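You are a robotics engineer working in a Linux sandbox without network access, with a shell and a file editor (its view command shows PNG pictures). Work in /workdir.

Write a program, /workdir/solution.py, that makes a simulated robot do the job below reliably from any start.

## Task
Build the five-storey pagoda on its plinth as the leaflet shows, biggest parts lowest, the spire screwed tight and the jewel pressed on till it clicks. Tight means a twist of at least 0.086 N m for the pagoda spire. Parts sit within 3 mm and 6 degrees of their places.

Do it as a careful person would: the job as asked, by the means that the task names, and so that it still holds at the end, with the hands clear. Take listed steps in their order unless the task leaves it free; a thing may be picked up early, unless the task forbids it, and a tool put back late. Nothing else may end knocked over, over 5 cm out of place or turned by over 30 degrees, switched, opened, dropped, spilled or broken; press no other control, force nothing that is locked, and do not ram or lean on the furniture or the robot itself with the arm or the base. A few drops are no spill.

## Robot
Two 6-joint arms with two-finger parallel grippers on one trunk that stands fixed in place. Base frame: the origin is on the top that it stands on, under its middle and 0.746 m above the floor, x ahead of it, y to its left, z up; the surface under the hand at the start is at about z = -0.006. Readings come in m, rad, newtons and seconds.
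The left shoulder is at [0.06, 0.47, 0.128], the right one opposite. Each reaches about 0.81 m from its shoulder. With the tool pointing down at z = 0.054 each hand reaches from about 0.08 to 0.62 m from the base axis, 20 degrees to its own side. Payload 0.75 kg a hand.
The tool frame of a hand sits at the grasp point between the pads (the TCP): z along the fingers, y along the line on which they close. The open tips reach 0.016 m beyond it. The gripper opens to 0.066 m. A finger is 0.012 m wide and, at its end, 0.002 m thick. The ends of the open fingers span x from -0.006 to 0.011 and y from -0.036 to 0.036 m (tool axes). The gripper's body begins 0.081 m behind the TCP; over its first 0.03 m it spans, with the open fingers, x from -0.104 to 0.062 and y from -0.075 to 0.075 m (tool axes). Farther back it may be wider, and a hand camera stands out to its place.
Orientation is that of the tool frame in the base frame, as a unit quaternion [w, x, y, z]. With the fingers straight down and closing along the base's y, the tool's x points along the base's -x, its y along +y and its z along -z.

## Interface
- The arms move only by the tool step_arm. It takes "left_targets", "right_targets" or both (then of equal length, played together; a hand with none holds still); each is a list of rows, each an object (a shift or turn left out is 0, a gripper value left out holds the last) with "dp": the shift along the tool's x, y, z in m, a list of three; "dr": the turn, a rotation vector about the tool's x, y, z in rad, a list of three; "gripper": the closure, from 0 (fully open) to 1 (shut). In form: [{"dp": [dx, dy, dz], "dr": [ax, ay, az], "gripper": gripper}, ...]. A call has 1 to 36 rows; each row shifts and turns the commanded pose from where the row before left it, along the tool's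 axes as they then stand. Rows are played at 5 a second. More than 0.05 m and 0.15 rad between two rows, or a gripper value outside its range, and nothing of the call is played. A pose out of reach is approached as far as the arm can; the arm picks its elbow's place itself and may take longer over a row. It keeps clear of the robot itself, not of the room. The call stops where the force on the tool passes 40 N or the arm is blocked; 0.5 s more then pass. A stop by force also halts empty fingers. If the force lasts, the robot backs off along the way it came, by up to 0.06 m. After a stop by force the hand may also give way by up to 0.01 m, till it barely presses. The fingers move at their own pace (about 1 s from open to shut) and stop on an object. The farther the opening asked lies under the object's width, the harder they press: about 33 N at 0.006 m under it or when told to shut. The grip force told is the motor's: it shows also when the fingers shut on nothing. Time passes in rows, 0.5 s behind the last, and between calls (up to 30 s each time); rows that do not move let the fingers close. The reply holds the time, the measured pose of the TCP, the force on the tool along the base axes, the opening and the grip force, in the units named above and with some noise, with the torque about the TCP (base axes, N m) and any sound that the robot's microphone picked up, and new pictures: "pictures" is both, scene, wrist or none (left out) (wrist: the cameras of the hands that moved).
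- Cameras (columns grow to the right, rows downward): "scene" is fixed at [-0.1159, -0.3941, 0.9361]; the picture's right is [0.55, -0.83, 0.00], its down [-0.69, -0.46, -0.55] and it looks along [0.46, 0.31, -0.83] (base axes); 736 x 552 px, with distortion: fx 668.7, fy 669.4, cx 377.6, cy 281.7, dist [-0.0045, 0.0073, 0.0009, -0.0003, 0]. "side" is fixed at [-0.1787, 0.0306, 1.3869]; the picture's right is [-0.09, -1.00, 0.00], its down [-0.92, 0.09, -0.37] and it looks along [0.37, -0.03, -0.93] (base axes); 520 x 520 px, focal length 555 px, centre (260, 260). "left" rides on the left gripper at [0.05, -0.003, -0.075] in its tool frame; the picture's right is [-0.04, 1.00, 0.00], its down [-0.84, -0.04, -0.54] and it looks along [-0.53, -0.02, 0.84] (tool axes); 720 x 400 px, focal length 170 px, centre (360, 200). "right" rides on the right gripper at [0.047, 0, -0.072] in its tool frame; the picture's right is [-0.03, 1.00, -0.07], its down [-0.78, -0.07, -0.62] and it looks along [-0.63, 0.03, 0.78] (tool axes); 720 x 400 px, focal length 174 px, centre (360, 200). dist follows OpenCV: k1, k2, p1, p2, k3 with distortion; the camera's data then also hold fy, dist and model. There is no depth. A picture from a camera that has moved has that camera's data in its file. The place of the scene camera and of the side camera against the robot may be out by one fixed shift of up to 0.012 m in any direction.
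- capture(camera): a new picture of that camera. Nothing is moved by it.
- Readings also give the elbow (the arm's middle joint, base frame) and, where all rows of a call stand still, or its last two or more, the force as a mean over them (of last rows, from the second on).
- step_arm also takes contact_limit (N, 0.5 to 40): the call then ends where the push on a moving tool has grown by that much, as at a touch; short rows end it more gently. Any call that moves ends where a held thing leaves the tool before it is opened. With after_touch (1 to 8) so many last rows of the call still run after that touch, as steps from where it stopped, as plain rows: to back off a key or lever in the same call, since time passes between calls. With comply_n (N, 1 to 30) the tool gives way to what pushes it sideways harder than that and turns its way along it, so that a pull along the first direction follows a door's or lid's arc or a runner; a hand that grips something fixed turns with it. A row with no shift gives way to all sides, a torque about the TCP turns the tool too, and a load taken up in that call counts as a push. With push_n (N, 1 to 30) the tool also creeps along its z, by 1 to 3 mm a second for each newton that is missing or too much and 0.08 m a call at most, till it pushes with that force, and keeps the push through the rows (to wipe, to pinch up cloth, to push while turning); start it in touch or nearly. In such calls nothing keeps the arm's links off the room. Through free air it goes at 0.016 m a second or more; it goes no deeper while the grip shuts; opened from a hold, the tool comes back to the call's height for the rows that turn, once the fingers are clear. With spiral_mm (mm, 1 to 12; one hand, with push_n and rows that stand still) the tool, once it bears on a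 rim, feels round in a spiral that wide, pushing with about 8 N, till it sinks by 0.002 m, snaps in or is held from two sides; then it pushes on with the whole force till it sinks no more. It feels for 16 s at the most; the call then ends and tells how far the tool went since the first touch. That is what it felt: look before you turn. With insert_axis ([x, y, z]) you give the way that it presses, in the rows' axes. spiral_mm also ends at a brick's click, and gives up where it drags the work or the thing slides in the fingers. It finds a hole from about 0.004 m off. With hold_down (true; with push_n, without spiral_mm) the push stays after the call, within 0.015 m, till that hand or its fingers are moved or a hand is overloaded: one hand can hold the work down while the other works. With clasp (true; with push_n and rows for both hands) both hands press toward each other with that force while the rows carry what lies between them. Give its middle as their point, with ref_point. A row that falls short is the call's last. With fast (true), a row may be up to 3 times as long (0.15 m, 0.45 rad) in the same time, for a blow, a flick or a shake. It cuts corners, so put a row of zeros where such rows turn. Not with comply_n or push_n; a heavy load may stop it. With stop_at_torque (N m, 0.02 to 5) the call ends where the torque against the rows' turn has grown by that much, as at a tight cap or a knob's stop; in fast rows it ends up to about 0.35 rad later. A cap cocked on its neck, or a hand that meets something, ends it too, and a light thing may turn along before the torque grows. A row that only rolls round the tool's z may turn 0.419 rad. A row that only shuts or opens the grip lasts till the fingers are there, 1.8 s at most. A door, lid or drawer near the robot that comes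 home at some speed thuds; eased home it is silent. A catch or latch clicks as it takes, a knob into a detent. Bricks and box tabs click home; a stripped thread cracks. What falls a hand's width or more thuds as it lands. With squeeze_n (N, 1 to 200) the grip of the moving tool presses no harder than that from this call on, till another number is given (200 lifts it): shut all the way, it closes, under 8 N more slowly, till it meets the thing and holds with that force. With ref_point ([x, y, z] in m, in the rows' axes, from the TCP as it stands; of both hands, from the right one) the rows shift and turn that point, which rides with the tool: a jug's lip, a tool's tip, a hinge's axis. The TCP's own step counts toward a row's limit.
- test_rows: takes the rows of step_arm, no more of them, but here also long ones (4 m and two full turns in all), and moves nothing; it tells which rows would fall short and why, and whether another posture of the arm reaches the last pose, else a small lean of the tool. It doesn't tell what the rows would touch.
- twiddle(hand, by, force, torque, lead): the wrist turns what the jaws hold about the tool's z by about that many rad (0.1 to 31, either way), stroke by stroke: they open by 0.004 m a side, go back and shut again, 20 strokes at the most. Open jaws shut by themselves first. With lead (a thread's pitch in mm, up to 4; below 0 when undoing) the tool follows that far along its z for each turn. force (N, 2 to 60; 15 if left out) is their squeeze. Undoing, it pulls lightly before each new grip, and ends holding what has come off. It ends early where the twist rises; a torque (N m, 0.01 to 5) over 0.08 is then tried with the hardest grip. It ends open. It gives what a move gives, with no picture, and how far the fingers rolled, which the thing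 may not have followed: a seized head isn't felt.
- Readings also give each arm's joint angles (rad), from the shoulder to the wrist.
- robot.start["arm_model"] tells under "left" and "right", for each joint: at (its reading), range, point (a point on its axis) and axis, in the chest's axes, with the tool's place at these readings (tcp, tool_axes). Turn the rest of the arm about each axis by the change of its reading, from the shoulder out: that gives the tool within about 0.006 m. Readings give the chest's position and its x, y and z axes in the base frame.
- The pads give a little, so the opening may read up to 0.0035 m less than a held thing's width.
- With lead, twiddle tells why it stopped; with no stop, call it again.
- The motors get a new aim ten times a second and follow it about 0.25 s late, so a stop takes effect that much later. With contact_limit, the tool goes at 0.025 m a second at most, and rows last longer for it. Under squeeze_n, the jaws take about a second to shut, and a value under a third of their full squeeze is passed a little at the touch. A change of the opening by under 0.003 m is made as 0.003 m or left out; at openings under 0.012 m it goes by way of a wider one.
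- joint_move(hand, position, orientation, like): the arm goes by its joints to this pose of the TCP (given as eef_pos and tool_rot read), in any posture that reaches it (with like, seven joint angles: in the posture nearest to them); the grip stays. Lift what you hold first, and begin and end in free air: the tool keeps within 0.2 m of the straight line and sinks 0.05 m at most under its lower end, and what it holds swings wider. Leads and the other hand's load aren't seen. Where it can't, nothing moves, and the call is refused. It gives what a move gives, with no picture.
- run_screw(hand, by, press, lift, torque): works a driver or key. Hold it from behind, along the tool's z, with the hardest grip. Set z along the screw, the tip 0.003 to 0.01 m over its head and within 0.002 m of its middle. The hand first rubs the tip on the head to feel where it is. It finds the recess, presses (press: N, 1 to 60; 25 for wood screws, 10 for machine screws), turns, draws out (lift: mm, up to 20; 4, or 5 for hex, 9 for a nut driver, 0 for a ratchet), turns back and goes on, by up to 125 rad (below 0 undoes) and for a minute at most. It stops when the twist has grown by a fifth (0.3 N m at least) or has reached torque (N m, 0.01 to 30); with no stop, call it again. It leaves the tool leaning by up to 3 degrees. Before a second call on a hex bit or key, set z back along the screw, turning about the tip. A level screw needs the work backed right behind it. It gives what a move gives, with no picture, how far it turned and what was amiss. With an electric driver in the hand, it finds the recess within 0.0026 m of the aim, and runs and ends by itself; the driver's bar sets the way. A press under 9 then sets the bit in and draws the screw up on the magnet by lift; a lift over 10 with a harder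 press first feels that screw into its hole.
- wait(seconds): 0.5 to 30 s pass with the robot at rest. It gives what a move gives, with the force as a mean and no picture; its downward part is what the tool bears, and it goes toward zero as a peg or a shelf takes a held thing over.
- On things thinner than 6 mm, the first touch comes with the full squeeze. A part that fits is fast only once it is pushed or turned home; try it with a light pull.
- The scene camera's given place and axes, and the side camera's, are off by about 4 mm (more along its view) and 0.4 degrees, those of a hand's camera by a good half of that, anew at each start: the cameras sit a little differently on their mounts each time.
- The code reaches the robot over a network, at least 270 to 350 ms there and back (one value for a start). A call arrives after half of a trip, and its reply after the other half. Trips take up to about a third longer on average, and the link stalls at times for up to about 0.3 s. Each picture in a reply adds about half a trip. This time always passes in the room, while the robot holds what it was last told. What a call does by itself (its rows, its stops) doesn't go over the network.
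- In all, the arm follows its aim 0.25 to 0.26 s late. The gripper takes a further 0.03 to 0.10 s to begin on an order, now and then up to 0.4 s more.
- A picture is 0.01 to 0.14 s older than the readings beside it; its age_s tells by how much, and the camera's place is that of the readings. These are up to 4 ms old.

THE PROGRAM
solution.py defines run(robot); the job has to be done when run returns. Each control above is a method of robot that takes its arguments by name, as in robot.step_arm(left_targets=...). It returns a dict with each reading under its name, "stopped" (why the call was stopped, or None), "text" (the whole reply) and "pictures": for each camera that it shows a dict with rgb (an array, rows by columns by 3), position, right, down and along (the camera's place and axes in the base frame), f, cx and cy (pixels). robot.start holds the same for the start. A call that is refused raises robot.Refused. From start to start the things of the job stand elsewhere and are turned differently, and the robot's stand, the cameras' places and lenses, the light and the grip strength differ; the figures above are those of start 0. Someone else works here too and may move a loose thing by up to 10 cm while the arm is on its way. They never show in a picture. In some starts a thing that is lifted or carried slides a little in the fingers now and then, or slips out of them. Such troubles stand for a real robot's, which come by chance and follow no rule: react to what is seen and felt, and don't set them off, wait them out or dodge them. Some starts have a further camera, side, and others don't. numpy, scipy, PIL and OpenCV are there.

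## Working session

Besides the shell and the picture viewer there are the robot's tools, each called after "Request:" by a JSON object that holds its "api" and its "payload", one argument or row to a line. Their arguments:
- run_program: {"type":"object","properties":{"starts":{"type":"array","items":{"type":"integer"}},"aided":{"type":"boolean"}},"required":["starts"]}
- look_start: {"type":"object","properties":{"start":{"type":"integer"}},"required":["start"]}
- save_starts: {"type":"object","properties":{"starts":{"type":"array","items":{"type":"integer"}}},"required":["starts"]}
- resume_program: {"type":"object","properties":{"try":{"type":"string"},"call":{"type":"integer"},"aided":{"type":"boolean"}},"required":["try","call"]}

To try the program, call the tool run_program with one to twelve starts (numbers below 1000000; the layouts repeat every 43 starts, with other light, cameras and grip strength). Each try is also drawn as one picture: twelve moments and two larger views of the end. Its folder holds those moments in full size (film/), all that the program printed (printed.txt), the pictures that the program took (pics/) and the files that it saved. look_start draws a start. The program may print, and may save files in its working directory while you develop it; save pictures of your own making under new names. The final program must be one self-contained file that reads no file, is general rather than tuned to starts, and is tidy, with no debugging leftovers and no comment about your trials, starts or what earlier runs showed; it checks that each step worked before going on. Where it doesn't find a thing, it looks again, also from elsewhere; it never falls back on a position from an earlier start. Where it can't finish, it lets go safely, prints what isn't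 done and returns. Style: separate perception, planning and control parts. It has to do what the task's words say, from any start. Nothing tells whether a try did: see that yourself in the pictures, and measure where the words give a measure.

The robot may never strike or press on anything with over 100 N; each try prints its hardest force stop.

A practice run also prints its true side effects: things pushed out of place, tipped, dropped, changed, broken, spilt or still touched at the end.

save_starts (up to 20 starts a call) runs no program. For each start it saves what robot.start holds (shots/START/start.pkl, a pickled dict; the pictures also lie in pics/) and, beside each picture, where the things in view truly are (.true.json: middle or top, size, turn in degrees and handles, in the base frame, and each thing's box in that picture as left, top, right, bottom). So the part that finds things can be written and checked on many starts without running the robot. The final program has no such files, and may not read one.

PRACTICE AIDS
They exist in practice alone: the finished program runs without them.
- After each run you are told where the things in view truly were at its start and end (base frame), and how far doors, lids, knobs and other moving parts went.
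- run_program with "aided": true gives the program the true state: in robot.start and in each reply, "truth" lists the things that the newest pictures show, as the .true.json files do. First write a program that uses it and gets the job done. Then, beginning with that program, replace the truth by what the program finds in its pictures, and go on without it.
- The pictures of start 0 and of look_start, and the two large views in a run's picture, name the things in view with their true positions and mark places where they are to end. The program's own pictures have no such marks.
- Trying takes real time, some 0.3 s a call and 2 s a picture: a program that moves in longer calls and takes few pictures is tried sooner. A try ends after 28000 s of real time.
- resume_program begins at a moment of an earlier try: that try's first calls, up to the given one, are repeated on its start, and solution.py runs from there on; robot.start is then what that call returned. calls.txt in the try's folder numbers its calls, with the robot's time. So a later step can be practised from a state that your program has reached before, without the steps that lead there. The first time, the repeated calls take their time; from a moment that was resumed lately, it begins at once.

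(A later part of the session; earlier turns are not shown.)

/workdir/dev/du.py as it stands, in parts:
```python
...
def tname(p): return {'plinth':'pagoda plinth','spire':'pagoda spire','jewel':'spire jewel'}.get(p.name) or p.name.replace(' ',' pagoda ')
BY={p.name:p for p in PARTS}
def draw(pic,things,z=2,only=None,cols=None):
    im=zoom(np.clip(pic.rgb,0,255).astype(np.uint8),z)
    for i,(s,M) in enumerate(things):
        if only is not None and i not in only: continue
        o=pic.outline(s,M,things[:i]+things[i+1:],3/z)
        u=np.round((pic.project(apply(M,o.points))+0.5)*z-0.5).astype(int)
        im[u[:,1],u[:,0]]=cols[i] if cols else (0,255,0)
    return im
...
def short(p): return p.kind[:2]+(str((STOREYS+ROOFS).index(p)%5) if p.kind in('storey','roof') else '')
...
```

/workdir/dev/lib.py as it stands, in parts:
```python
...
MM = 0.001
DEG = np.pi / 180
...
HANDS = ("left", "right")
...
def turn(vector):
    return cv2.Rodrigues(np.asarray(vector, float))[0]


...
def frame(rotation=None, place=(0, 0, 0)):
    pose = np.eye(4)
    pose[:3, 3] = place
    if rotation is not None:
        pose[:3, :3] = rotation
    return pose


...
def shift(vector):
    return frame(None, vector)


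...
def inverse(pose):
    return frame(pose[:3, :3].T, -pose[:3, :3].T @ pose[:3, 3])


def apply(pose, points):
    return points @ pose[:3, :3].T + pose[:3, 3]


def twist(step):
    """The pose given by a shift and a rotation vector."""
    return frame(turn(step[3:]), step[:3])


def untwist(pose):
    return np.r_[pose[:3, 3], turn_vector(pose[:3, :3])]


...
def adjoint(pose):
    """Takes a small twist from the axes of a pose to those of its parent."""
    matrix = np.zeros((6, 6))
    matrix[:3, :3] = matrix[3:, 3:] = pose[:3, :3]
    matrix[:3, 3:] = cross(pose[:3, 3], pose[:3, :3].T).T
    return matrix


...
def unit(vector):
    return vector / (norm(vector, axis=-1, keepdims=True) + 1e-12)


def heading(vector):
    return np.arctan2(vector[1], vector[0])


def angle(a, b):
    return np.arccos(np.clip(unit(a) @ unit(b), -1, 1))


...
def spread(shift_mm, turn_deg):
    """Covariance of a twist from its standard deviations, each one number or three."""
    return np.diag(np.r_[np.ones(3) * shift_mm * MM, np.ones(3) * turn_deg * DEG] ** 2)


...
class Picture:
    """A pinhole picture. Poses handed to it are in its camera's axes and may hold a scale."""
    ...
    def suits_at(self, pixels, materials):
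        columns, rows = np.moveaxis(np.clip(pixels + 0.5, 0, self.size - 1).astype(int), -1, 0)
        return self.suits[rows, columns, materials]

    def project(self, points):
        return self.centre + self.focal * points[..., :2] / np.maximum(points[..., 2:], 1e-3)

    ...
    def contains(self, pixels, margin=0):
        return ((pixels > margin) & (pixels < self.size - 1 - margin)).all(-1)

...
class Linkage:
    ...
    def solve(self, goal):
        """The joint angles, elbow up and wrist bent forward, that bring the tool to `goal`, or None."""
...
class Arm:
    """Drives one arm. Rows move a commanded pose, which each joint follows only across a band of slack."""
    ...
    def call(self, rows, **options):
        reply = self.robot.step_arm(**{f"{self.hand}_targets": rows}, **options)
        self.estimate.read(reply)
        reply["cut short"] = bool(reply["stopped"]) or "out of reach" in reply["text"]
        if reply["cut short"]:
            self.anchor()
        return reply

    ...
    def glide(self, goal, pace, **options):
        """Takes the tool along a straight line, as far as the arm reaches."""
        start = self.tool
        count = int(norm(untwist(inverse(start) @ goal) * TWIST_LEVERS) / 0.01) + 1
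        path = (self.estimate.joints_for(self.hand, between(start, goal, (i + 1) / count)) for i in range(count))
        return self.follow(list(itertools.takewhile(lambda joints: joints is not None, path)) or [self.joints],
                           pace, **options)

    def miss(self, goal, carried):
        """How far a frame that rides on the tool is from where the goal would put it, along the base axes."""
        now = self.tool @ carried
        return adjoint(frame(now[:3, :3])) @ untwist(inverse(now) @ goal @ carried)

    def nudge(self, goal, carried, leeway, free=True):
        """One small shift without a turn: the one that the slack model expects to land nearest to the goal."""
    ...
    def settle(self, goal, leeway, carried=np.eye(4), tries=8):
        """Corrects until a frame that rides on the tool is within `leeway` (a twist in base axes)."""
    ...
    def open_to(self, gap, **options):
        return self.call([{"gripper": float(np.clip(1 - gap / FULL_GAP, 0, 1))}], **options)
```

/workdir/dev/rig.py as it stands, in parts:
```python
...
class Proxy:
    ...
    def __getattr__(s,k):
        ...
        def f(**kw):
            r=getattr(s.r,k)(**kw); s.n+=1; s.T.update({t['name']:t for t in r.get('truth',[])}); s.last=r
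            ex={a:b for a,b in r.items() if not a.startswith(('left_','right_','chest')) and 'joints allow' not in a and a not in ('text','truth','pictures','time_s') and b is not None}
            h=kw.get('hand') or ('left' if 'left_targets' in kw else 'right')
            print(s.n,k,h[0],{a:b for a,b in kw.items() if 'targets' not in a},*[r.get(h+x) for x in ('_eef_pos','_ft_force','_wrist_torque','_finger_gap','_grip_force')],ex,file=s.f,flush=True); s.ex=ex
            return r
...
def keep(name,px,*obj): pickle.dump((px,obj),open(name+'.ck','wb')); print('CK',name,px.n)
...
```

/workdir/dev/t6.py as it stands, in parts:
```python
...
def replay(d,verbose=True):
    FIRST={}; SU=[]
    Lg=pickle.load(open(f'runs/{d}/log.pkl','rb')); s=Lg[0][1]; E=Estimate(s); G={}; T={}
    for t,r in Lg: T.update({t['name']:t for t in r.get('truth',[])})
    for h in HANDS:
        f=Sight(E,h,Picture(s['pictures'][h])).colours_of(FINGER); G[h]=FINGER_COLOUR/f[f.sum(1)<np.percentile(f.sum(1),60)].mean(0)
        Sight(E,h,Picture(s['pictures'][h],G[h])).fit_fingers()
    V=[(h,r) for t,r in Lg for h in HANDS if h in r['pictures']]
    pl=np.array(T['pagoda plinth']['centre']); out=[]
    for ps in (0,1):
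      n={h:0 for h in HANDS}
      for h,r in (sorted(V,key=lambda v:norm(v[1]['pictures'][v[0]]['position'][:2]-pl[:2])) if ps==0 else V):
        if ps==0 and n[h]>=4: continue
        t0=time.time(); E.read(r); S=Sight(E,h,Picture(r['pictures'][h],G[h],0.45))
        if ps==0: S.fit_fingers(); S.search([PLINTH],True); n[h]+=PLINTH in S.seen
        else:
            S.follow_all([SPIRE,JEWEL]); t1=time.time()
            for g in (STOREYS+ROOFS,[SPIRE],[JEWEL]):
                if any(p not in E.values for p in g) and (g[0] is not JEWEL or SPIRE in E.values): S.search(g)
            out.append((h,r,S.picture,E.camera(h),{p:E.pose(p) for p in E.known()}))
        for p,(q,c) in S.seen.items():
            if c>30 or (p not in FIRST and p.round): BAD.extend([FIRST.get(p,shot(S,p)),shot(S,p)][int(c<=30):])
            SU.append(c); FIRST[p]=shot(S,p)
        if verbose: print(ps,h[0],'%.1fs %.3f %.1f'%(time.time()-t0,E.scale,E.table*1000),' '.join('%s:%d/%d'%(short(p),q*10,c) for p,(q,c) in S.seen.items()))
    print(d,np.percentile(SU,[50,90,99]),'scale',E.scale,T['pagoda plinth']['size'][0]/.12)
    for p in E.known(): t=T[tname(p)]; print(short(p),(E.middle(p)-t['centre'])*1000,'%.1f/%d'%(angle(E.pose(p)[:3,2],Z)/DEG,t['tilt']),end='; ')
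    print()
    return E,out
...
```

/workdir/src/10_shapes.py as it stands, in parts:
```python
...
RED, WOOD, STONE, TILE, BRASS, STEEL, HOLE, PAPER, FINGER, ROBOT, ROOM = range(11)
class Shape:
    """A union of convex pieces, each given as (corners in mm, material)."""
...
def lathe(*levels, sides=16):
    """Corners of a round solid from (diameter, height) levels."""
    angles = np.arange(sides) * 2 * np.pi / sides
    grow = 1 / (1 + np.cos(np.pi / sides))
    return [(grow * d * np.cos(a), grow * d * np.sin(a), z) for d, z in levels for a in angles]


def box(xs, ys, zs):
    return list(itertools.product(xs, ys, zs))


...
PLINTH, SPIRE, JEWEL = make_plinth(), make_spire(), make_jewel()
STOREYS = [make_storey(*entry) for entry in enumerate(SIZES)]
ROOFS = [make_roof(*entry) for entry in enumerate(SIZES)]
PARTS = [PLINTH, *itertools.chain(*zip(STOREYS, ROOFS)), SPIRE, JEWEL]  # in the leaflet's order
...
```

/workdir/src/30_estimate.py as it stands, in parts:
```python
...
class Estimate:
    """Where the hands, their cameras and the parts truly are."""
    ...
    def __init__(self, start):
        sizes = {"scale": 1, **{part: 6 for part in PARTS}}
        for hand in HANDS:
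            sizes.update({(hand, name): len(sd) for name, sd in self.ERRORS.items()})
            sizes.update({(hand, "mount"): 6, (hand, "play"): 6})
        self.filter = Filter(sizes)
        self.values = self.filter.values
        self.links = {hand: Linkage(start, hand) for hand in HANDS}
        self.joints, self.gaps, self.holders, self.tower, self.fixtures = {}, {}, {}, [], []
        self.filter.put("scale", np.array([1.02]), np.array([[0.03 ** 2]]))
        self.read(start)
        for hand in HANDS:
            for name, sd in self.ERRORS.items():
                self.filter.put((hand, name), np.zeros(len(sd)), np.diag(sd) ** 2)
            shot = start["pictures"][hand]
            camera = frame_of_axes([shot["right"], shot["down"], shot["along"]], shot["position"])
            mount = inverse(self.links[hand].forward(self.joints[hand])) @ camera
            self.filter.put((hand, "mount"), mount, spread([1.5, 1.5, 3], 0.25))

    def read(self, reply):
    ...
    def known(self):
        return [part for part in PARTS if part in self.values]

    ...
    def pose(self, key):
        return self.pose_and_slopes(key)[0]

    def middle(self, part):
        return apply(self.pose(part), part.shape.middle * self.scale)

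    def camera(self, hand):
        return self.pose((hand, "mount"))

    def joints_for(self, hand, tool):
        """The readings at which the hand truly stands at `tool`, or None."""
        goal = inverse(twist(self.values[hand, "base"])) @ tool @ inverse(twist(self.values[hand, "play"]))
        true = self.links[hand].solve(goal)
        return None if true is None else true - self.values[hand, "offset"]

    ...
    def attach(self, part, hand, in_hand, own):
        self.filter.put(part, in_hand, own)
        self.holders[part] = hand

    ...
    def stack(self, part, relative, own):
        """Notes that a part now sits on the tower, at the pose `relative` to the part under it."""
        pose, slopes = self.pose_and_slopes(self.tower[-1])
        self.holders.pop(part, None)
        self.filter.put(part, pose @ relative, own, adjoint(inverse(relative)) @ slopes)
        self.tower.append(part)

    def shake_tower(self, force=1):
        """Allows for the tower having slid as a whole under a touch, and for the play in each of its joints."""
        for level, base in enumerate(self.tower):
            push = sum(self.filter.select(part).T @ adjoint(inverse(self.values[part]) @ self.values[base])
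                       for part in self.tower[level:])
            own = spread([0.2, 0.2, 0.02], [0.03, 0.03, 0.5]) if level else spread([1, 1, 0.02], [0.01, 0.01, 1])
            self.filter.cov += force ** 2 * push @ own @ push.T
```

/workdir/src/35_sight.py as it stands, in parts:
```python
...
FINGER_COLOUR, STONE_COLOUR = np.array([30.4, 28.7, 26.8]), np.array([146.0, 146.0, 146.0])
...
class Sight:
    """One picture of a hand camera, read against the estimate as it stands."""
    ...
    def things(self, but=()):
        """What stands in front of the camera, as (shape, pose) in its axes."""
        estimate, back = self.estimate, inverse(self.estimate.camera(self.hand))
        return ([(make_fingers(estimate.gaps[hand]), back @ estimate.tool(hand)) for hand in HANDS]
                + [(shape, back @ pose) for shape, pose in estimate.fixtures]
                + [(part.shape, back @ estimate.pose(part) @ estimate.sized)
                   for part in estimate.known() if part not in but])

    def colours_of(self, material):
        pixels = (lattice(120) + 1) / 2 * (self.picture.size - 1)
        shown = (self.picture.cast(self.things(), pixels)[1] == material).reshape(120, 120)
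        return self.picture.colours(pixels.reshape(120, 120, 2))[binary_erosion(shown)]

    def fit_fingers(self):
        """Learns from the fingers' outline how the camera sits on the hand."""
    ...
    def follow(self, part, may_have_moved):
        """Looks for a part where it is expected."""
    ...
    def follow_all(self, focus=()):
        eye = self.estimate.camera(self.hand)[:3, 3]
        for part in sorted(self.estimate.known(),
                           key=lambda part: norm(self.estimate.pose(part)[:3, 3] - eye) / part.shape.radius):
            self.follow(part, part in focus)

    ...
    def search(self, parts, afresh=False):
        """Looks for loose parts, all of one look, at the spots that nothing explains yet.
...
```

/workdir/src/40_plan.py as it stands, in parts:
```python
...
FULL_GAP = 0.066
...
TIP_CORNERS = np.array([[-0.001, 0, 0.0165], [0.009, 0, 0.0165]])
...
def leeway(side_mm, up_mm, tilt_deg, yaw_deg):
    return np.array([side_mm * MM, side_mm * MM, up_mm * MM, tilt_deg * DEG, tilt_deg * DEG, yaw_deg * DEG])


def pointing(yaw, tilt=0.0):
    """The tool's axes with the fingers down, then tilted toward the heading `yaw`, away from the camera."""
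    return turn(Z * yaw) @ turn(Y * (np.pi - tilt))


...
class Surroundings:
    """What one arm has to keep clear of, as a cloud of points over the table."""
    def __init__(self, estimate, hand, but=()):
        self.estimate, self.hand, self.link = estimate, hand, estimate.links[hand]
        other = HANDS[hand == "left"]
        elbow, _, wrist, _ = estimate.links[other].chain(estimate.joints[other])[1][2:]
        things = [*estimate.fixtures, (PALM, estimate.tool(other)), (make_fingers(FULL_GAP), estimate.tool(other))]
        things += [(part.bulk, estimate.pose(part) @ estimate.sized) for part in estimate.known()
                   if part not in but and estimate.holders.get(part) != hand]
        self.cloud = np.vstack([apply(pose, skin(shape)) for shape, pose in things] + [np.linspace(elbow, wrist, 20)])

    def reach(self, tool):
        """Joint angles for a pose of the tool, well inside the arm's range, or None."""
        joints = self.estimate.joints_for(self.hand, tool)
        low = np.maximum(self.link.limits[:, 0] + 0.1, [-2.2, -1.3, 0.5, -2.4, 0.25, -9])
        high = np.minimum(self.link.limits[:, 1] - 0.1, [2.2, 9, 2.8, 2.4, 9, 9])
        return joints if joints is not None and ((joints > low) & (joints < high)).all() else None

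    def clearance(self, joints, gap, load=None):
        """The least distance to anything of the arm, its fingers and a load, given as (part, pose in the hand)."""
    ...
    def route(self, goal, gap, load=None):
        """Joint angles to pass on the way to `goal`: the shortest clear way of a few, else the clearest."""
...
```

Request:
{"api": "run_program", "payload": {
  "starts": [0]
}}

```text
start 0: the program ran to its end; ended at 121 s after 72 calls; force stops 0; side effects: none; picture: runs/011_start0/film.png
truly, at the start (base frame, m): pagoda plinth middle [0.313, -0.065, 0.008], turned -89.0 degrees; biggest pagoda storey middle [0.258, -0.268, 0.028], turned -180.0 degrees; biggest pagoda roof middle [0.491, 0.251, 0.011], turned -149.0 degrees; big pagoda storey middle [0.357, -0.465, 0.022], turned -5.0 degrees; big pagoda roof middle [0.453, 0.077, 0.011], turned 79.0 degrees; medium pagoda storey middle [0.229, -0.181, 0.025], turned -161.0 degrees; medium pagoda roof middle [0.328, 0.123, 0.011], turned 92.0 degrees; small pagoda storey middle [0.302, -0.363, 0.025], turned -31.0 degrees; small pagoda roof middle [0.342, 0.278, 0.011], turned -4.0 degrees; smallest pagoda storey middle [0.322, -0.23, 0.026], turned -98.0 degrees; smallest pagoda roof middle [0.398, -0.247, 0.01], turned 67.0 degrees; pagoda spire middle [0.41, -0.352, 0.009], turned -177.0 degrees; spire jewel middle [0.208, -0.38, 0.01], turned 172.0 degrees; storey board middle [0.319, -0.31, 0.001], turned -99.0 degrees; roof board middle [0.404, 0.175, -0.002], turned -103.0 degrees
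truly, at the end (base frame, m): pagoda plinth middle [0.313, -0.065, 0.008], turned -89.0 degrees; biggest pagoda storey middle [0.258, -0.268, 0.028], turned -180.0 degrees; biggest pagoda roof middle [0.491, 0.251, 0.011], turned -149.0 degrees; big pagoda storey middle [0.357, -0.465, 0.022], turned -5.0 degrees; big pagoda roof middle [0.453, 0.077, 0.011], turned 79.0 degrees; medium pagoda storey middle [0.229, -0.181, 0.025], turned -161.0 degrees; medium pagoda roof middle [0.328, 0.123, 0.011], turned 92.0 degrees; small pagoda storey middle [0.302, -0.363, 0.025], turned -31.0 degrees; small pagoda roof middle [0.342, 0.278, 0.011], turned -4.0 degrees; smallest pagoda storey middle [0.322, -0.23, 0.026], turned -98.0 degrees; smallest pagoda roof middle [0.398, -0.247, 0.01], turned 67.0 degrees; pagoda spire middle [0.41, -0.352, 0.009], turned -177.0 degrees; spire jewel middle [0.208, -0.38, 0.01], turned 172.0 degrees; storey board middle [0.319, -0.31, 0.001], turned -99.0 degrees; pagoda leaflet middle [0.607, -0.155, 0.126], turned -102.0 degrees; roof board middle [0.404, 0.175, -0.002], turned -103.0 degrees
0.8/4.5/0.9 1.5/0.4/1.0 0.2/-0.6/0.8 0.2/-0.6/0.8 0.4/-0.3/0.8 0.6/-1.5/0.8 0.9/0.0/0.7 0.4/0.5/0.9 [ 2.99 10.72  6.41  1.59  2.91  1.86]
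0.6/1.3/0.5 0.3/1.1/0.3 0.2/0.8/0.3 0.2/0.8/0.3 0.3/0.1/0.4 0.3/-0.3/0.5 0.1/-0.1/0.4 0.1/-0.1/0.4 [ 2.99 10.75  7.3   1.89  3.99  1.5 ]
1.1/-1.9/0.7 0.8/0.9/0.7 0.6/1.0/0.7 0.6/0.5/0.7 0.2/-0.2/0.7 0.2/-0.1/0.7 0.4/0.8/0.7 0.4/-0.3/0.7 [ 2.96 10.62  7.74  2.79  3.73  1.81]
0.4/1.8/1.0 0.5/-0.7/1.1 0.5/-0.4/1.1 1.0/1.4/1.2 2.0/0.3/1.0 2.0/-0.8/1.0 0.4/-0.1/1.0 0.1/-0.1/1.0 [2.75 9.95 7.44 3.   3.41 1.22]
0.7/2.2/1.1 0.3/1.0/1.3 0.3/1.0/1.3 0.4/0.8/1.4 0.6/0.5/1.4 0.7/0.7/1.3 0.5/0.5/1.3 0.3/-0.4/1.1 [2.69 9.81 7.47 0.7  3.97 0.9 ]
1.1/1.0/1.0 0.8/1.0/1.0 0.9/1.3/1.0 0.5/1.4/1.0 0.6/-0.5/1.0 0.4/0.4/1.0 0.5/1.4/1.0 0.4/0.1/1.0 [2.38 9.69 7.49 1.14 3.31 2.12]
1.9/1.0/0.9 0.3/1.5/0.9 0.3/1.8/0.8 0.1/-0.7/0.8 0.3/-0.4/0.8 0.9/-0.3/0.8 0.7/0.5/0.9 0.4/0.5/0.9 [2.38 9.56 7.5  2.38 3.33 1.43]
0.3/0.1/0.3 1.5/0.8/0.3 0.9/0.7/0.3 0.5/0.7/0.4 0.2/-0.1/0.3 0.7/-0.5/0.3 0.7/-1.3/0.2 1.0/-1.4/0.5 [3.53 9.51 7.53 1.37 3.72 1.67]
```

```bash
cd /workdir && cat >> src/10_shapes.py <<'P'


LEAFLET = Shape([(box((0, 193), (-210, 210), (0,)) + box((186, 193), (-210, 210), (265,)), PAPER)])
MAST = Shape([(lathe((85, 0), (85, 70), sides=8), ROBOT),
              (lathe((50, 70), sides=8) + box((-140, -60), (-25, 25), (500,)), ROBOT)])
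ARM_FOOT = Shape([(box((-200, 102), (-102, 102), (-6, 0)), ROBOT), (lathe((125, 0), (125, 150), sides=8), ROBOT)])
P
cat >> src/35_sight.py <<'P'

    def leaflet_votes(self, stands):
        """How well the picture suits the leaflet at each stand (x, y, yaw): paper inside its rim, none outside."""
        across, up = np.linspace(-0.19, 0.19, 8), np.linspace(0.15, 0.9, 4)
        marks = np.array(box(across, (0.04, 0.3), (1,)) + box((-0.195, 0.195), up, (1,))
                         + box(across, (-0.06,), (-1,)) + box((-0.23, 0.23), up - 0.1, (-1,)))
        flat = stands[:, :2] @ [[1], [1j]] + np.exp(1j * stands[:, 2:]) * (0.186 * marks[:, 1] + 1j * marks[:, 0])
        heights = self.estimate.table + 0.265 * marks[:, 1].clip(0) + 0 * flat.real
        seen = apply(inverse(self.estimate.camera(self.hand)), np.stack([flat.real, flat.imag, heights], -1))
        pixels = self.picture.project(seen)
        shown = self.picture.contains(pixels) * (1 - self.picture.suits_at(pixels, ROBOT))
        return (shown * (self.picture.suits_at(pixels, PAPER) - 0.45)) @ marks[:, 2]
P
python3 - <<'P'
s=open('/workdir/src/30_estimate.py').read()
s=s.replace("self.joints, self.gaps, self.holders, self.tower, self.fixtures = {}, {}, {}, [], []","""self.joints, self.gaps, self.holders, self.tower = {}, {}, {}, []
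        self.fixtures = {hand: (ARM_FOOT, shift(link.foot * [1, 1, 0])) for hand, link in self.links.items()}
        self.fixtures["mast"] = MAST, np.eye(4)""")
open('/workdir/src/30_estimate.py','w').write(s)
P
sed -i 's/in estimate.fixtures\]/in estimate.fixtures.values()]/' src/35_sight.py; sed -i 's/\[\*estimate.fixtures, (PALM, estimate.tool(other)), /[*estimate.fixtures.values(), (PALM, estimate.tool(other)),\n                  /' src/40_plan.py
cat >> src/40_plan.py <<'P'

    def viewpoint(self, target, distance, yaw, tilt, lowest=0.11):
        """Joint angles from which the camera sees a target, as near to the given yaw and tilt as can be."""
        eye = self.estimate.values[self.hand, "mount"][:3, 3]
        changes = sorted(box(range(-180, 180, 15), range(-30, 70, 10)), key=lambda c: abs(c[0]) + 2 * abs(c[1]))
        for more_yaw, more_tilt in np.array(changes) * DEG:
            tool = frame(pointing(yaw + more_yaw, tilt + more_tilt), target) @ shift(-eye - distance * GAZE)
            joints = self.reach(tool) if tool[2, 3] > self.estimate.table + lowest else None
            if joints is not None and self.clearance(joints, FULL_GAP) > 0.02:
                return joints
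        return None


def grip_on(part, scale, yaw, tilt):
    """The tool's pose in a part's axes when the pads take its `hold` stretch as low down as they can."""
    grip = frame(pointing(yaw, tilt)) @ shift(-np.array([0.003, 0, 0.013 if part.kind == "roof" else 0.006]))
    spare = 0.5 * MM if part.kind == "roof" else 3 * MM
    return shift(Z * (part.hold_low * scale + spare - apply(grip, TIP_CORNERS)[:, 2].min())) @ grip
P
sed -i 's/^PALM = /GAZE = unit(np.array([-0.12, 0, 1]))  # from a hand camera to the middle of what the fingers leave open\nPALM = /' src/40_plan.py
cat > dev/job0.py <<'P'
from rig import *
class Job:
    def __init__(s,robot):
        s.robot=robot; s.estimate=E=Estimate(robot.start); s.arms={h:Arm(robot,E,h) for h in HANDS}; s.gains={}; s.warm={h:.5 for h in HANDS}; s.shots=[]
        s.stands=np.array(box(np.arange(.3,.72,.012),np.arange(-.3,.3,.02),np.arange(-30,31,4)*DEG)); s.votes=np.zeros(len(s.stands))
        for h in HANDS:
            f=Sight(E,h,Picture(robot.start['pictures'][h])).colours_of(FINGER); s.gains[h]=FINGER_COLOUR/f[f.sum(1)<np.percentile(f.sum(1),60)].mean(0)
    def say(s,*a): print(' ',*a,file=s.robot.f,flush=True); print(s.robot.n,*a,file=open('say.txt','a'))
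    def look(s,h,focus=(),follow=True):
        r=s.arms[h].call([{}],pictures='wrist'); S=Sight(s.estimate,h,Picture(r['pictures'][h],s.gains[h],s.warm[h]))
        pickle.dump((s.estimate,h,r['pictures'][h],s.gains[h],s.warm[h],focus),open('v%03d.pk'%s.robot.n,'wb'))
        if follow: S.follow_all(focus); s.say('look',h[0],' '.join('%s:%d/%d'%(short(p),q*10,c) for p,(q,c) in S.seen.items()))
        cv2.imwrite('v%03d.png'%s.robot.n,draw(S.picture,S.things(),2)[:560,:,::-1])
        return S
    def load(s,h): return next(((p,s.estimate.values[p]) for p,k in s.estimate.holders.items() if k==h),None)
    def travel(s,h,q):
        A=s.arms[h]; path=Surroundings(s.estimate,h).route(q,A.gap,s.load(h)); r=A.follow(path,0.018 if s.load(h) else 0.022); assert not r['cut short']
    def park(s,h):
        L=s.estimate.links[h]; s.travel(h,L.solve(frame(pointing(0),L.shoulder+[.24,0,.14])))
    def radial(s,h,p): return heading(p-s.estimate.links[h].shoulder)
    def view(s,h,target,dist,yaw,tilt,lowest=.11,**k):
        q=Surroundings(s.estimate,h).viewpoint(np.array(target),dist,yaw,tilt,lowest); s.travel(h,q); return s.look(h,**k)
    def vote(s,S):
        s.votes+=S.leaflet_votes(s.stands); x,y,a=s.stands[s.votes.argmax()]; s.estimate.fixtures['leaflet']=LEAFLET,frame(turn(Z*a),[x,y,s.estimate.table]); s.say('leaflet',x+.096*np.cos(a),y+.096*np.sin(a),a/DEG-90,s.votes.max())
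    def survey(s):
        E=s.estimate
        for h in HANDS: s.park(h)
        for h,sg in (('left',1),('right',-1)):
            for x in (.28,.18,.38):
                S=s.view(h,[x,sg*.08,0],.3,0,10*DEG,follow=False); S.fit_fingers(); S.search([PLINTH],True)
                if PLINTH in S.seen: break
            s.gains[h]=s.gains[h]*(lambda c:c/c.mean()**.6)(STONE_COLOUR/np.median(S.colours_of(STONE),0))
            for yaw,tilt,d in ((-50,15,.2),(50,15,.2),(0,40,.26)):
                p=E.middle(PLINTH); S=s.view(h,p,d,s.radial(h,p)+yaw*DEG,tilt*DEG); S.fit_fingers()
                if PLINTH not in S.seen: S.search([PLINTH],True)
                s.votes+=S.leaflet_votes(s.stands)
            for x in (.24,.08,.38,.5):
                S=s.view(h,[x,sg*.28,0],.29,0,0); s.vote(S)
                for g in (STOREYS+ROOFS,[SPIRE],[JEWEL]):
                    if any(p not in E.values for p in g) and (g[0] is not JEWEL or SPIRE in E.values): S.search(g)
            s.park(h)
        s.report()
    def report(s,parts=None):
        E=s.estimate; s.say('scale %.3f'%E.scale,*['%s%s %.1f/%d;'%(short(p),((E.middle(p)-s.robot.T[tname(p)]['centre'])*1000).round(1),angle(E.pose(p)[:3,2],Z)/DEG,s.robot.T[tname(p)]['tilt']) for p in parts or E.known() if tname(p) in s.robot.T])
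    def seat(s,k):
        E=s.estimate; b=E.tower[-1]; P=E.pose(b); return frame(turn(Z*(heading(P[:,0])+k*np.pi/2)),apply(P,Z*b.seat*E.scale))
    def plan(s,part,tilts=(0,15,30,45)):
        E=s.estimate; best=[]
        for h in HANDS:
            U=Surroundings(E,h,[part]); V=Surroundings(E,h,[part]+E.tower)
            for t,j,k in box(tilts,range(4),range(4)):
                g=grip_on(part,E.scale,j*np.pi/2,t*DEG); a=E.pose(part)@g; b=s.seat(k)@g; qs=[U.reach(x) for x in (a,shift(Z*.05)@a,b,shift(Z*.045)@b)]
                if any(q is None for q in qs): continue
                c=min(U.clearance(qs[0],min(.066,part.hold_width+.014)),V.clearance(qs[2],.066))
                if c>.003: best.append((t/30+sum(abs(q[3])*.3+abs(q[5])*.2 for q in qs)/4+.003/c,h,g,k,t))
        return min(best,key=lambda b:b[0])[1:]
    def pick(s,part,h,g,squeeze=200):
        E=s.estimate; A=s.arms[h]; A.open_to(min(.066,part.hold_width*E.scale+.016))
        s.travel(h,E.joints_for(h,shift(Z*.05)@E.pose(part)@g)); S=s.look(h,[part]); assert part in S.seen
        up=shift(Z*.014); A.glide(up@E.pose(part)@g,.008); A.settle(up@E.pose(part)@g,leeway(1.5,3,1,1),tries=3); s.look(h,[part])
        A.glide(shift(Z*.002)@E.pose(part)@g,.004); ok=A.settle(E.pose(part)@g,leeway(1,1,1.2,1.5),tries=5); s.say('at grip',ok,A.miss(E.pose(part)@g,np.eye(4))*1000)
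        ih=inverse(A.tool)@E.pose(part); r=A.open_to(0,squeeze_n=squeeze); s.say('gap',A.gap*1000,part.hold_width*E.scale*1000,r[h+'_grip_force'])
        d=untwist(ih@g); d[[1,3,5]]=0; ih=twist(d)@inverse(g); B=adjoint(g); E.attach(part,h,ih,B@spread([.5,.3,.5],[1,1.5,.7])@B.T)
        A.glide(shift(Z*.05)@A.tool,.006); s.look(h,[part]); s.say('in hand',untwist(E.values[part]@g)*1000,d*1000,A.gap*1000); s.report([part])
    def place(s,part,h,k,off=(0,0,0)):
        E=s.estimate; A=s.arms[h]; b=E.tower[-1]; peg=max(apply(E.pose(p),Z*p.height*E.scale)[2] for p in E.tower)-s.seat(k)[2,3]
        goal=lambda z,o=np.zeros(3): shift(Z*z+o+np.array(off)*MM)@s.seat(k)@inverse(E.values[part])
        away=-unit(goal(0)[:3,0]*[1,1,0])
        for d in (part.width/2+.01,.02,0):
            q=Surroundings(E,h).reach(goal(peg+.02,away*d))
            if q is not None: break
        s.travel(h,q); s.look(h,[part,b])
        A.glide(goal(peg+.012),.008); A.glide(goal(peg+.005),.004); A.settle(goal(peg+.004),leeway(1,2,.6,.6),E.values[part],5); s.look(h,[part])
        lw=leeway(.5,1.5,.9,.9); ok=A.settle(goal(peg+.002),lw,E.values[part],5); s.say('hover',ok,A.miss(goal(peg),E.values[part])*1000,'peg',peg*1000); s.report([part,b])
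        z=peg+.002
        for i in range(14):
            z=max(-.001,min(z,-A.miss(goal(0),E.values[part])[2])-(.002 if i<3 else .005)); r=A.nudge(goal(z),E.values[part],lw,free=False); m=A.miss(goal(0),E.values[part]); s.say('down %.1f'%(z*1000),m*1000,r[h+'_ft_force'])
            if -m[2]<.0007 or -m[2]>z+.005: break
        s.look(h,[part]); s.report([part,b]); s.say('miss',A.miss(goal(0),E.values[part])*1000)
        A.open_to(min(.066,A.gap+.012)); E.shake_tower(); E.stack(part,frame(turn(Z*k*np.pi/2),Z*b.seat*E.scale),spread(.3,.5))
        A.glide(shift(Z*.045)@A.tool,.006); s.look(h,[part]); s.report([part,PLINTH]); s.say(*[(s.robot.T[tname(p)]['centre'],s.robot.T[tname(p)]['yaw']) for p in (PLINTH,part)])
P
python3 - <<'P'
s=open('/workdir/dev/du.py').read()
s+='''import copyreg
def _part(n): return BY[n]
copyreg.pickle(Part,lambda p:(_part,(p.name,)))
'''
open('/workdir/dev/du.py','w').write(s)
P
./build.sh; cat > solution.py <<'P'
import sys; sys.path.insert(0,'/workdir/dev')
from job0 import *
def run(robot):
    px=Proxy(robot); J=Job(px); J.survey(); keep('survey',px,J)
    for p in PARTS[1:3]:
        h,g,k,t=J.plan(p); J.say('PLAN',p.name,h,k,t); J.pick(p,h,g); keep('pick_'+short(p),px,J,h,g,k); J.place(p,h,k); J.park(h); keep(short(p),px,J)
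P
```

```text
(no output)
```

Request:
{"api": "run_program", "payload": {
  "starts": [0],
  "aided": true
}}

```text
start 0: the program crashed; ended at 5 s after 2 calls; force stops 0; side effects: none; picture: runs/012_start0/film.png
truly, at the start (base frame, m): pagoda plinth middle [0.313, -0.065, 0.008], turned -89.0 degrees; biggest pagoda storey middle [0.258, -0.268, 0.028], turned -180.0 degrees; biggest pagoda roof middle [0.491, 0.251, 0.011], turned -149.0 degrees; big pagoda storey middle [0.357, -0.465, 0.022], turned -5.0 degrees; big pagoda roof middle [0.453, 0.077, 0.011], turned 79.0 degrees; medium pagoda storey middle [0.229, -0.181, 0.025], turned -161.0 degrees; medium pagoda roof middle [0.328, 0.123, 0.011], turned 92.0 degrees; small pagoda storey middle [0.302, -0.363, 0.025], turned -31.0 degrees; small pagoda roof middle [0.342, 0.278, 0.011], turned -4.0 degrees; smallest pagoda storey middle [0.322, -0.23, 0.026], turned -98.0 degrees; smallest pagoda roof middle [0.398, -0.247, 0.01], turned 67.0 degrees; pagoda spire middle [0.41, -0.352, 0.009], turned -177.0 degrees; spire jewel middle [0.208, -0.38, 0.01], turned 172.0 degrees; storey board middle [0.319, -0.31, 0.001], turned -99.0 degrees; roof board middle [0.404, 0.175, -0.002], turned -103.0 degrees
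truly, at the end (base frame, m): pagoda plinth middle [0.313, -0.065, 0.008], turned -89.0 degrees; biggest pagoda storey middle [0.258, -0.268, 0.028], turned -180.0 degrees; biggest pagoda roof middle [0.491, 0.251, 0.011], turned -149.0 degrees; big pagoda storey middle [0.357, -0.465, 0.022], turned -5.0 degrees; big pagoda roof middle [0.453, 0.077, 0.011], turned 79.0 degrees; medium pagoda storey middle [0.229, -0.181, 0.025], turned -161.0 degrees; medium pagoda roof middle [0.328, 0.123, 0.011], turned 92.0 degrees; small pagoda storey middle [0.302, -0.363, 0.025], turned -31.0 degrees; small pagoda roof middle [0.342, 0.278, 0.011], turned -4.0 degrees; smallest pagoda storey middle [0.322, -0.23, 0.026], turned -98.0 degrees; smallest pagoda roof middle [0.398, -0.247, 0.01], turned 67.0 degrees; pagoda spire middle [0.41, -0.352, 0.009], turned -177.0 degrees; spire jewel middle [0.208, -0.38, 0.01], turned 172.0 degrees; storey board middle [0.319, -0.31, 0.001], turned -99.0 degrees; roof board middle [0.404, 0.175, -0.002], turned -103.0 degrees
Traceback (most recent call last):
  File "solution.py", line 4, in run
    px=Proxy(robot); J=Job(px); J.survey(); keep('survey',px,J)
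                                ~~~~~~~~^^
  File "/workdir/dev/job0.py", line 30, in survey
    S=s.view(h,[x,sg*.08,0],.3,0,10*DEG,follow=False); S.fit_fingers(); S.search([PLINTH],True)
  File "/workdir/dev/job0.py", line 22, in view
    q=Surroundings(s.estimate,h).viewpoint(np.array(target),dist,yaw,tilt,lowest); s.travel(h,q); return s.look(h,**k)
  File "/workdir/dev/lib.py", line 1011, in viewpoint
    changes = sorted(box(range(-180, 180, 15), range(-30, 70, 10)), key=lambda c: abs(c[0]) + 2 * abs(c[1]))
                     ~~~^^^^^^^^^^^^^^^^^^^^^^^^^^^^^^^^^^^^^^^^^^
TypeError: box() missing 1 required positional argument: 'zs'
```

```bash
cd /workdir && ls -la . src dev runs && cat build.sh && wc -l src/*.py dev/job0.py dev/du.py dev/rig.py solution.py
```

```text
.:
total 56
drwxr-xr-x 10 agent agent 4096 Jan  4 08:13 .
drwxr-xr-x 22 root  root  4096 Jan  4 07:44 ..
drwxr-xr-x  2 agent agent 4096 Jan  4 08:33 __pycache__
-rwxr-xr-x  1 agent agent  298 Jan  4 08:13 build.sh
drwxr-xr-x  3 agent agent 4096 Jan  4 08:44 dev
drwxr-xr-x  2 agent agent 4096 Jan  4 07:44 pics
drwxr-xr-x 13 agent agent 4096 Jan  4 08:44 runs
drwxr-xr-x 52 agent agent 4096 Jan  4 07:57 shots
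-rw-r--r--  1 agent agent  322 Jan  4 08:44 solution.py
drwxr-xr-x  2 agent agent 4096 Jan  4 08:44 src
drwxr-xr-x  3 agent agent 4096 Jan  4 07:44 start0
-rw-r--r--  1 agent agent 1301 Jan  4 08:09 tools_sheet.py
drwxr-xr-x  2 agent agent 4096 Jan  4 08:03 view

dev:
total 406484
drwxr-xr-x  3 agent agent      4096 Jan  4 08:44 .
drwxr-xr-x 10 agent agent      4096 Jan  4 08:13 ..
drwxr-xr-x  2 agent agent      4096 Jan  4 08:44 __pycache__
-rw-r--r--  1 agent agent 205327926 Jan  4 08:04 ba0.pkl
-rw-r--r--  1 agent agent      3610 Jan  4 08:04 ba0.py
-rw-r--r--  1 agent agent 210742776 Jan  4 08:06 ba1.pkl
-rw-r--r--  1 agent agent      3777 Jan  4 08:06 ba1.py
-rw-r--r--  1 agent agent      3742 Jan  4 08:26 dims.py
-rw-r--r--  1 agent agent      1899 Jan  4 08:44 du.py
-rw-r--r--  1 agent agent      2539 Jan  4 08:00 ex.py
-rw-r--r--  1 agent agent      3244 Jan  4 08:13 fing.py
-rw-r--r--  1 agent agent      5313 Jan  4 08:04 fit0.py
-rw-r--r--  1 agent agent      6636 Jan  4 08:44 job0.py
-rw-r--r--  1 agent agent      2297 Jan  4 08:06 kin0.py
-rw-r--r--  1 agent agent     59310 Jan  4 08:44 lib.py
-rw-r--r--  1 agent agent      1373 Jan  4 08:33 rig.py
-rw-r--r--  1 agent agent       716 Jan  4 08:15 t1.py
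-rw-r--r--  1 agent agent       399 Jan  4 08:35 t10.py
-rw-r--r--  1 agent agent      2437 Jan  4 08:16 t2.py
-rw-r--r--  1 agent agent       456 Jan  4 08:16 t3.py
-rw-r--r--  1 agent agent       947 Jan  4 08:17 t4.py
-rw-r--r--  1 agent agent       843 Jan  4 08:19 t5.py
-rw-r--r--  1 agent agent      2185 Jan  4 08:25 t6.py
-rw-r--r--  1 agent agent      1912 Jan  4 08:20 t7.py
-rw-r--r--  1 agent agent      2092 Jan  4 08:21 t8.py
-rw-r--r--  1 agent agent       793 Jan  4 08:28 t9.py

runs:
total 52
drwxr-xr-x 13 agent agent 4096 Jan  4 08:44 .
drwxr-xr-x 10 agent agent 4096 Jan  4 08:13 ..
drwxr-xr-x  4 agent agent 4096 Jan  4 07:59 004_start0
drwxr-xr-x  4 agent agent 4096 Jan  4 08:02 005_start0
drwxr-xr-x  4 agent agent 4096 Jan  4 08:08 006_start0
drwxr-xr-x  4 agent agent 4096 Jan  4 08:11 007_start1
drwxr-xr-x  4 agent agent 4096 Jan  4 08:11 007_start10
drwxr-xr-x  4 agent agent 4096 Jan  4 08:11 007_start8
drwxr-xr-x  4 agent agent 4096 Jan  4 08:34 008_start0
drwxr-xr-x  4 agent agent 4096 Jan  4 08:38 009_start0
drwxr-xr-x  4 agent agent 4096 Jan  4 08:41 010_start0
drwxr-xr-x  4 agent agent 4096 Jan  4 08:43 011_start0
drwxr-xr-x  4 agent agent 4096 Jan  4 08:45 012_start0

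src:
total 76
drwxr-xr-x  2 agent agent  4096 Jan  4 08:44 .
drwxr-xr-x 10 agent agent  4096 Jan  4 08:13 ..
-rw-r--r--  1 agent agent  3048 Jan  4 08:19 00_geometry.py
-rw-r--r--  1 agent agent  7771 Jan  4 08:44 10_shapes.py
-rw-r--r--  1 agent agent  9514 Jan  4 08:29 20_vision.py
-rw-r--r--  1 agent agent  3544 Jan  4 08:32 25_arm.py
-rw-r--r--  1 agent agent  8924 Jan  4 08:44 30_estimate.py
-rw-r--r--  1 agent agent 12230 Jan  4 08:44 35_sight.py
-rw-r--r--  1 agent agent  7254 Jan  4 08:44 40_plan.py
-rw-r--r--  1 agent agent  7011 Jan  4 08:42 50_control.py
#!/bin/bash
# joins src/*.py into lib.py (dev import) ; "final" also writes solution.py
cd /workdir; python3 - "$@" <<'P'
import glob,sys
s='\n\n'.join(open(f).read() for f in sorted(glob.glob('src/*.py')))
open('dev/lib.py','w').write(s)
if 'final' in sys.argv: open('solution.py','w').write(s)
P
  115 src/00_geometry.py
  152 src/10_shapes.py
  166 src/20_vision.py
   65 src/25_arm.py
  190 src/30_estimate.py
  204 src/35_sight.py
  120 src/40_plan.py
  135 src/50_control.py
   81 dev/job0.py
   28 dev/du.py
   19 dev/rig.py
    6 solution.py
 1281 total
```

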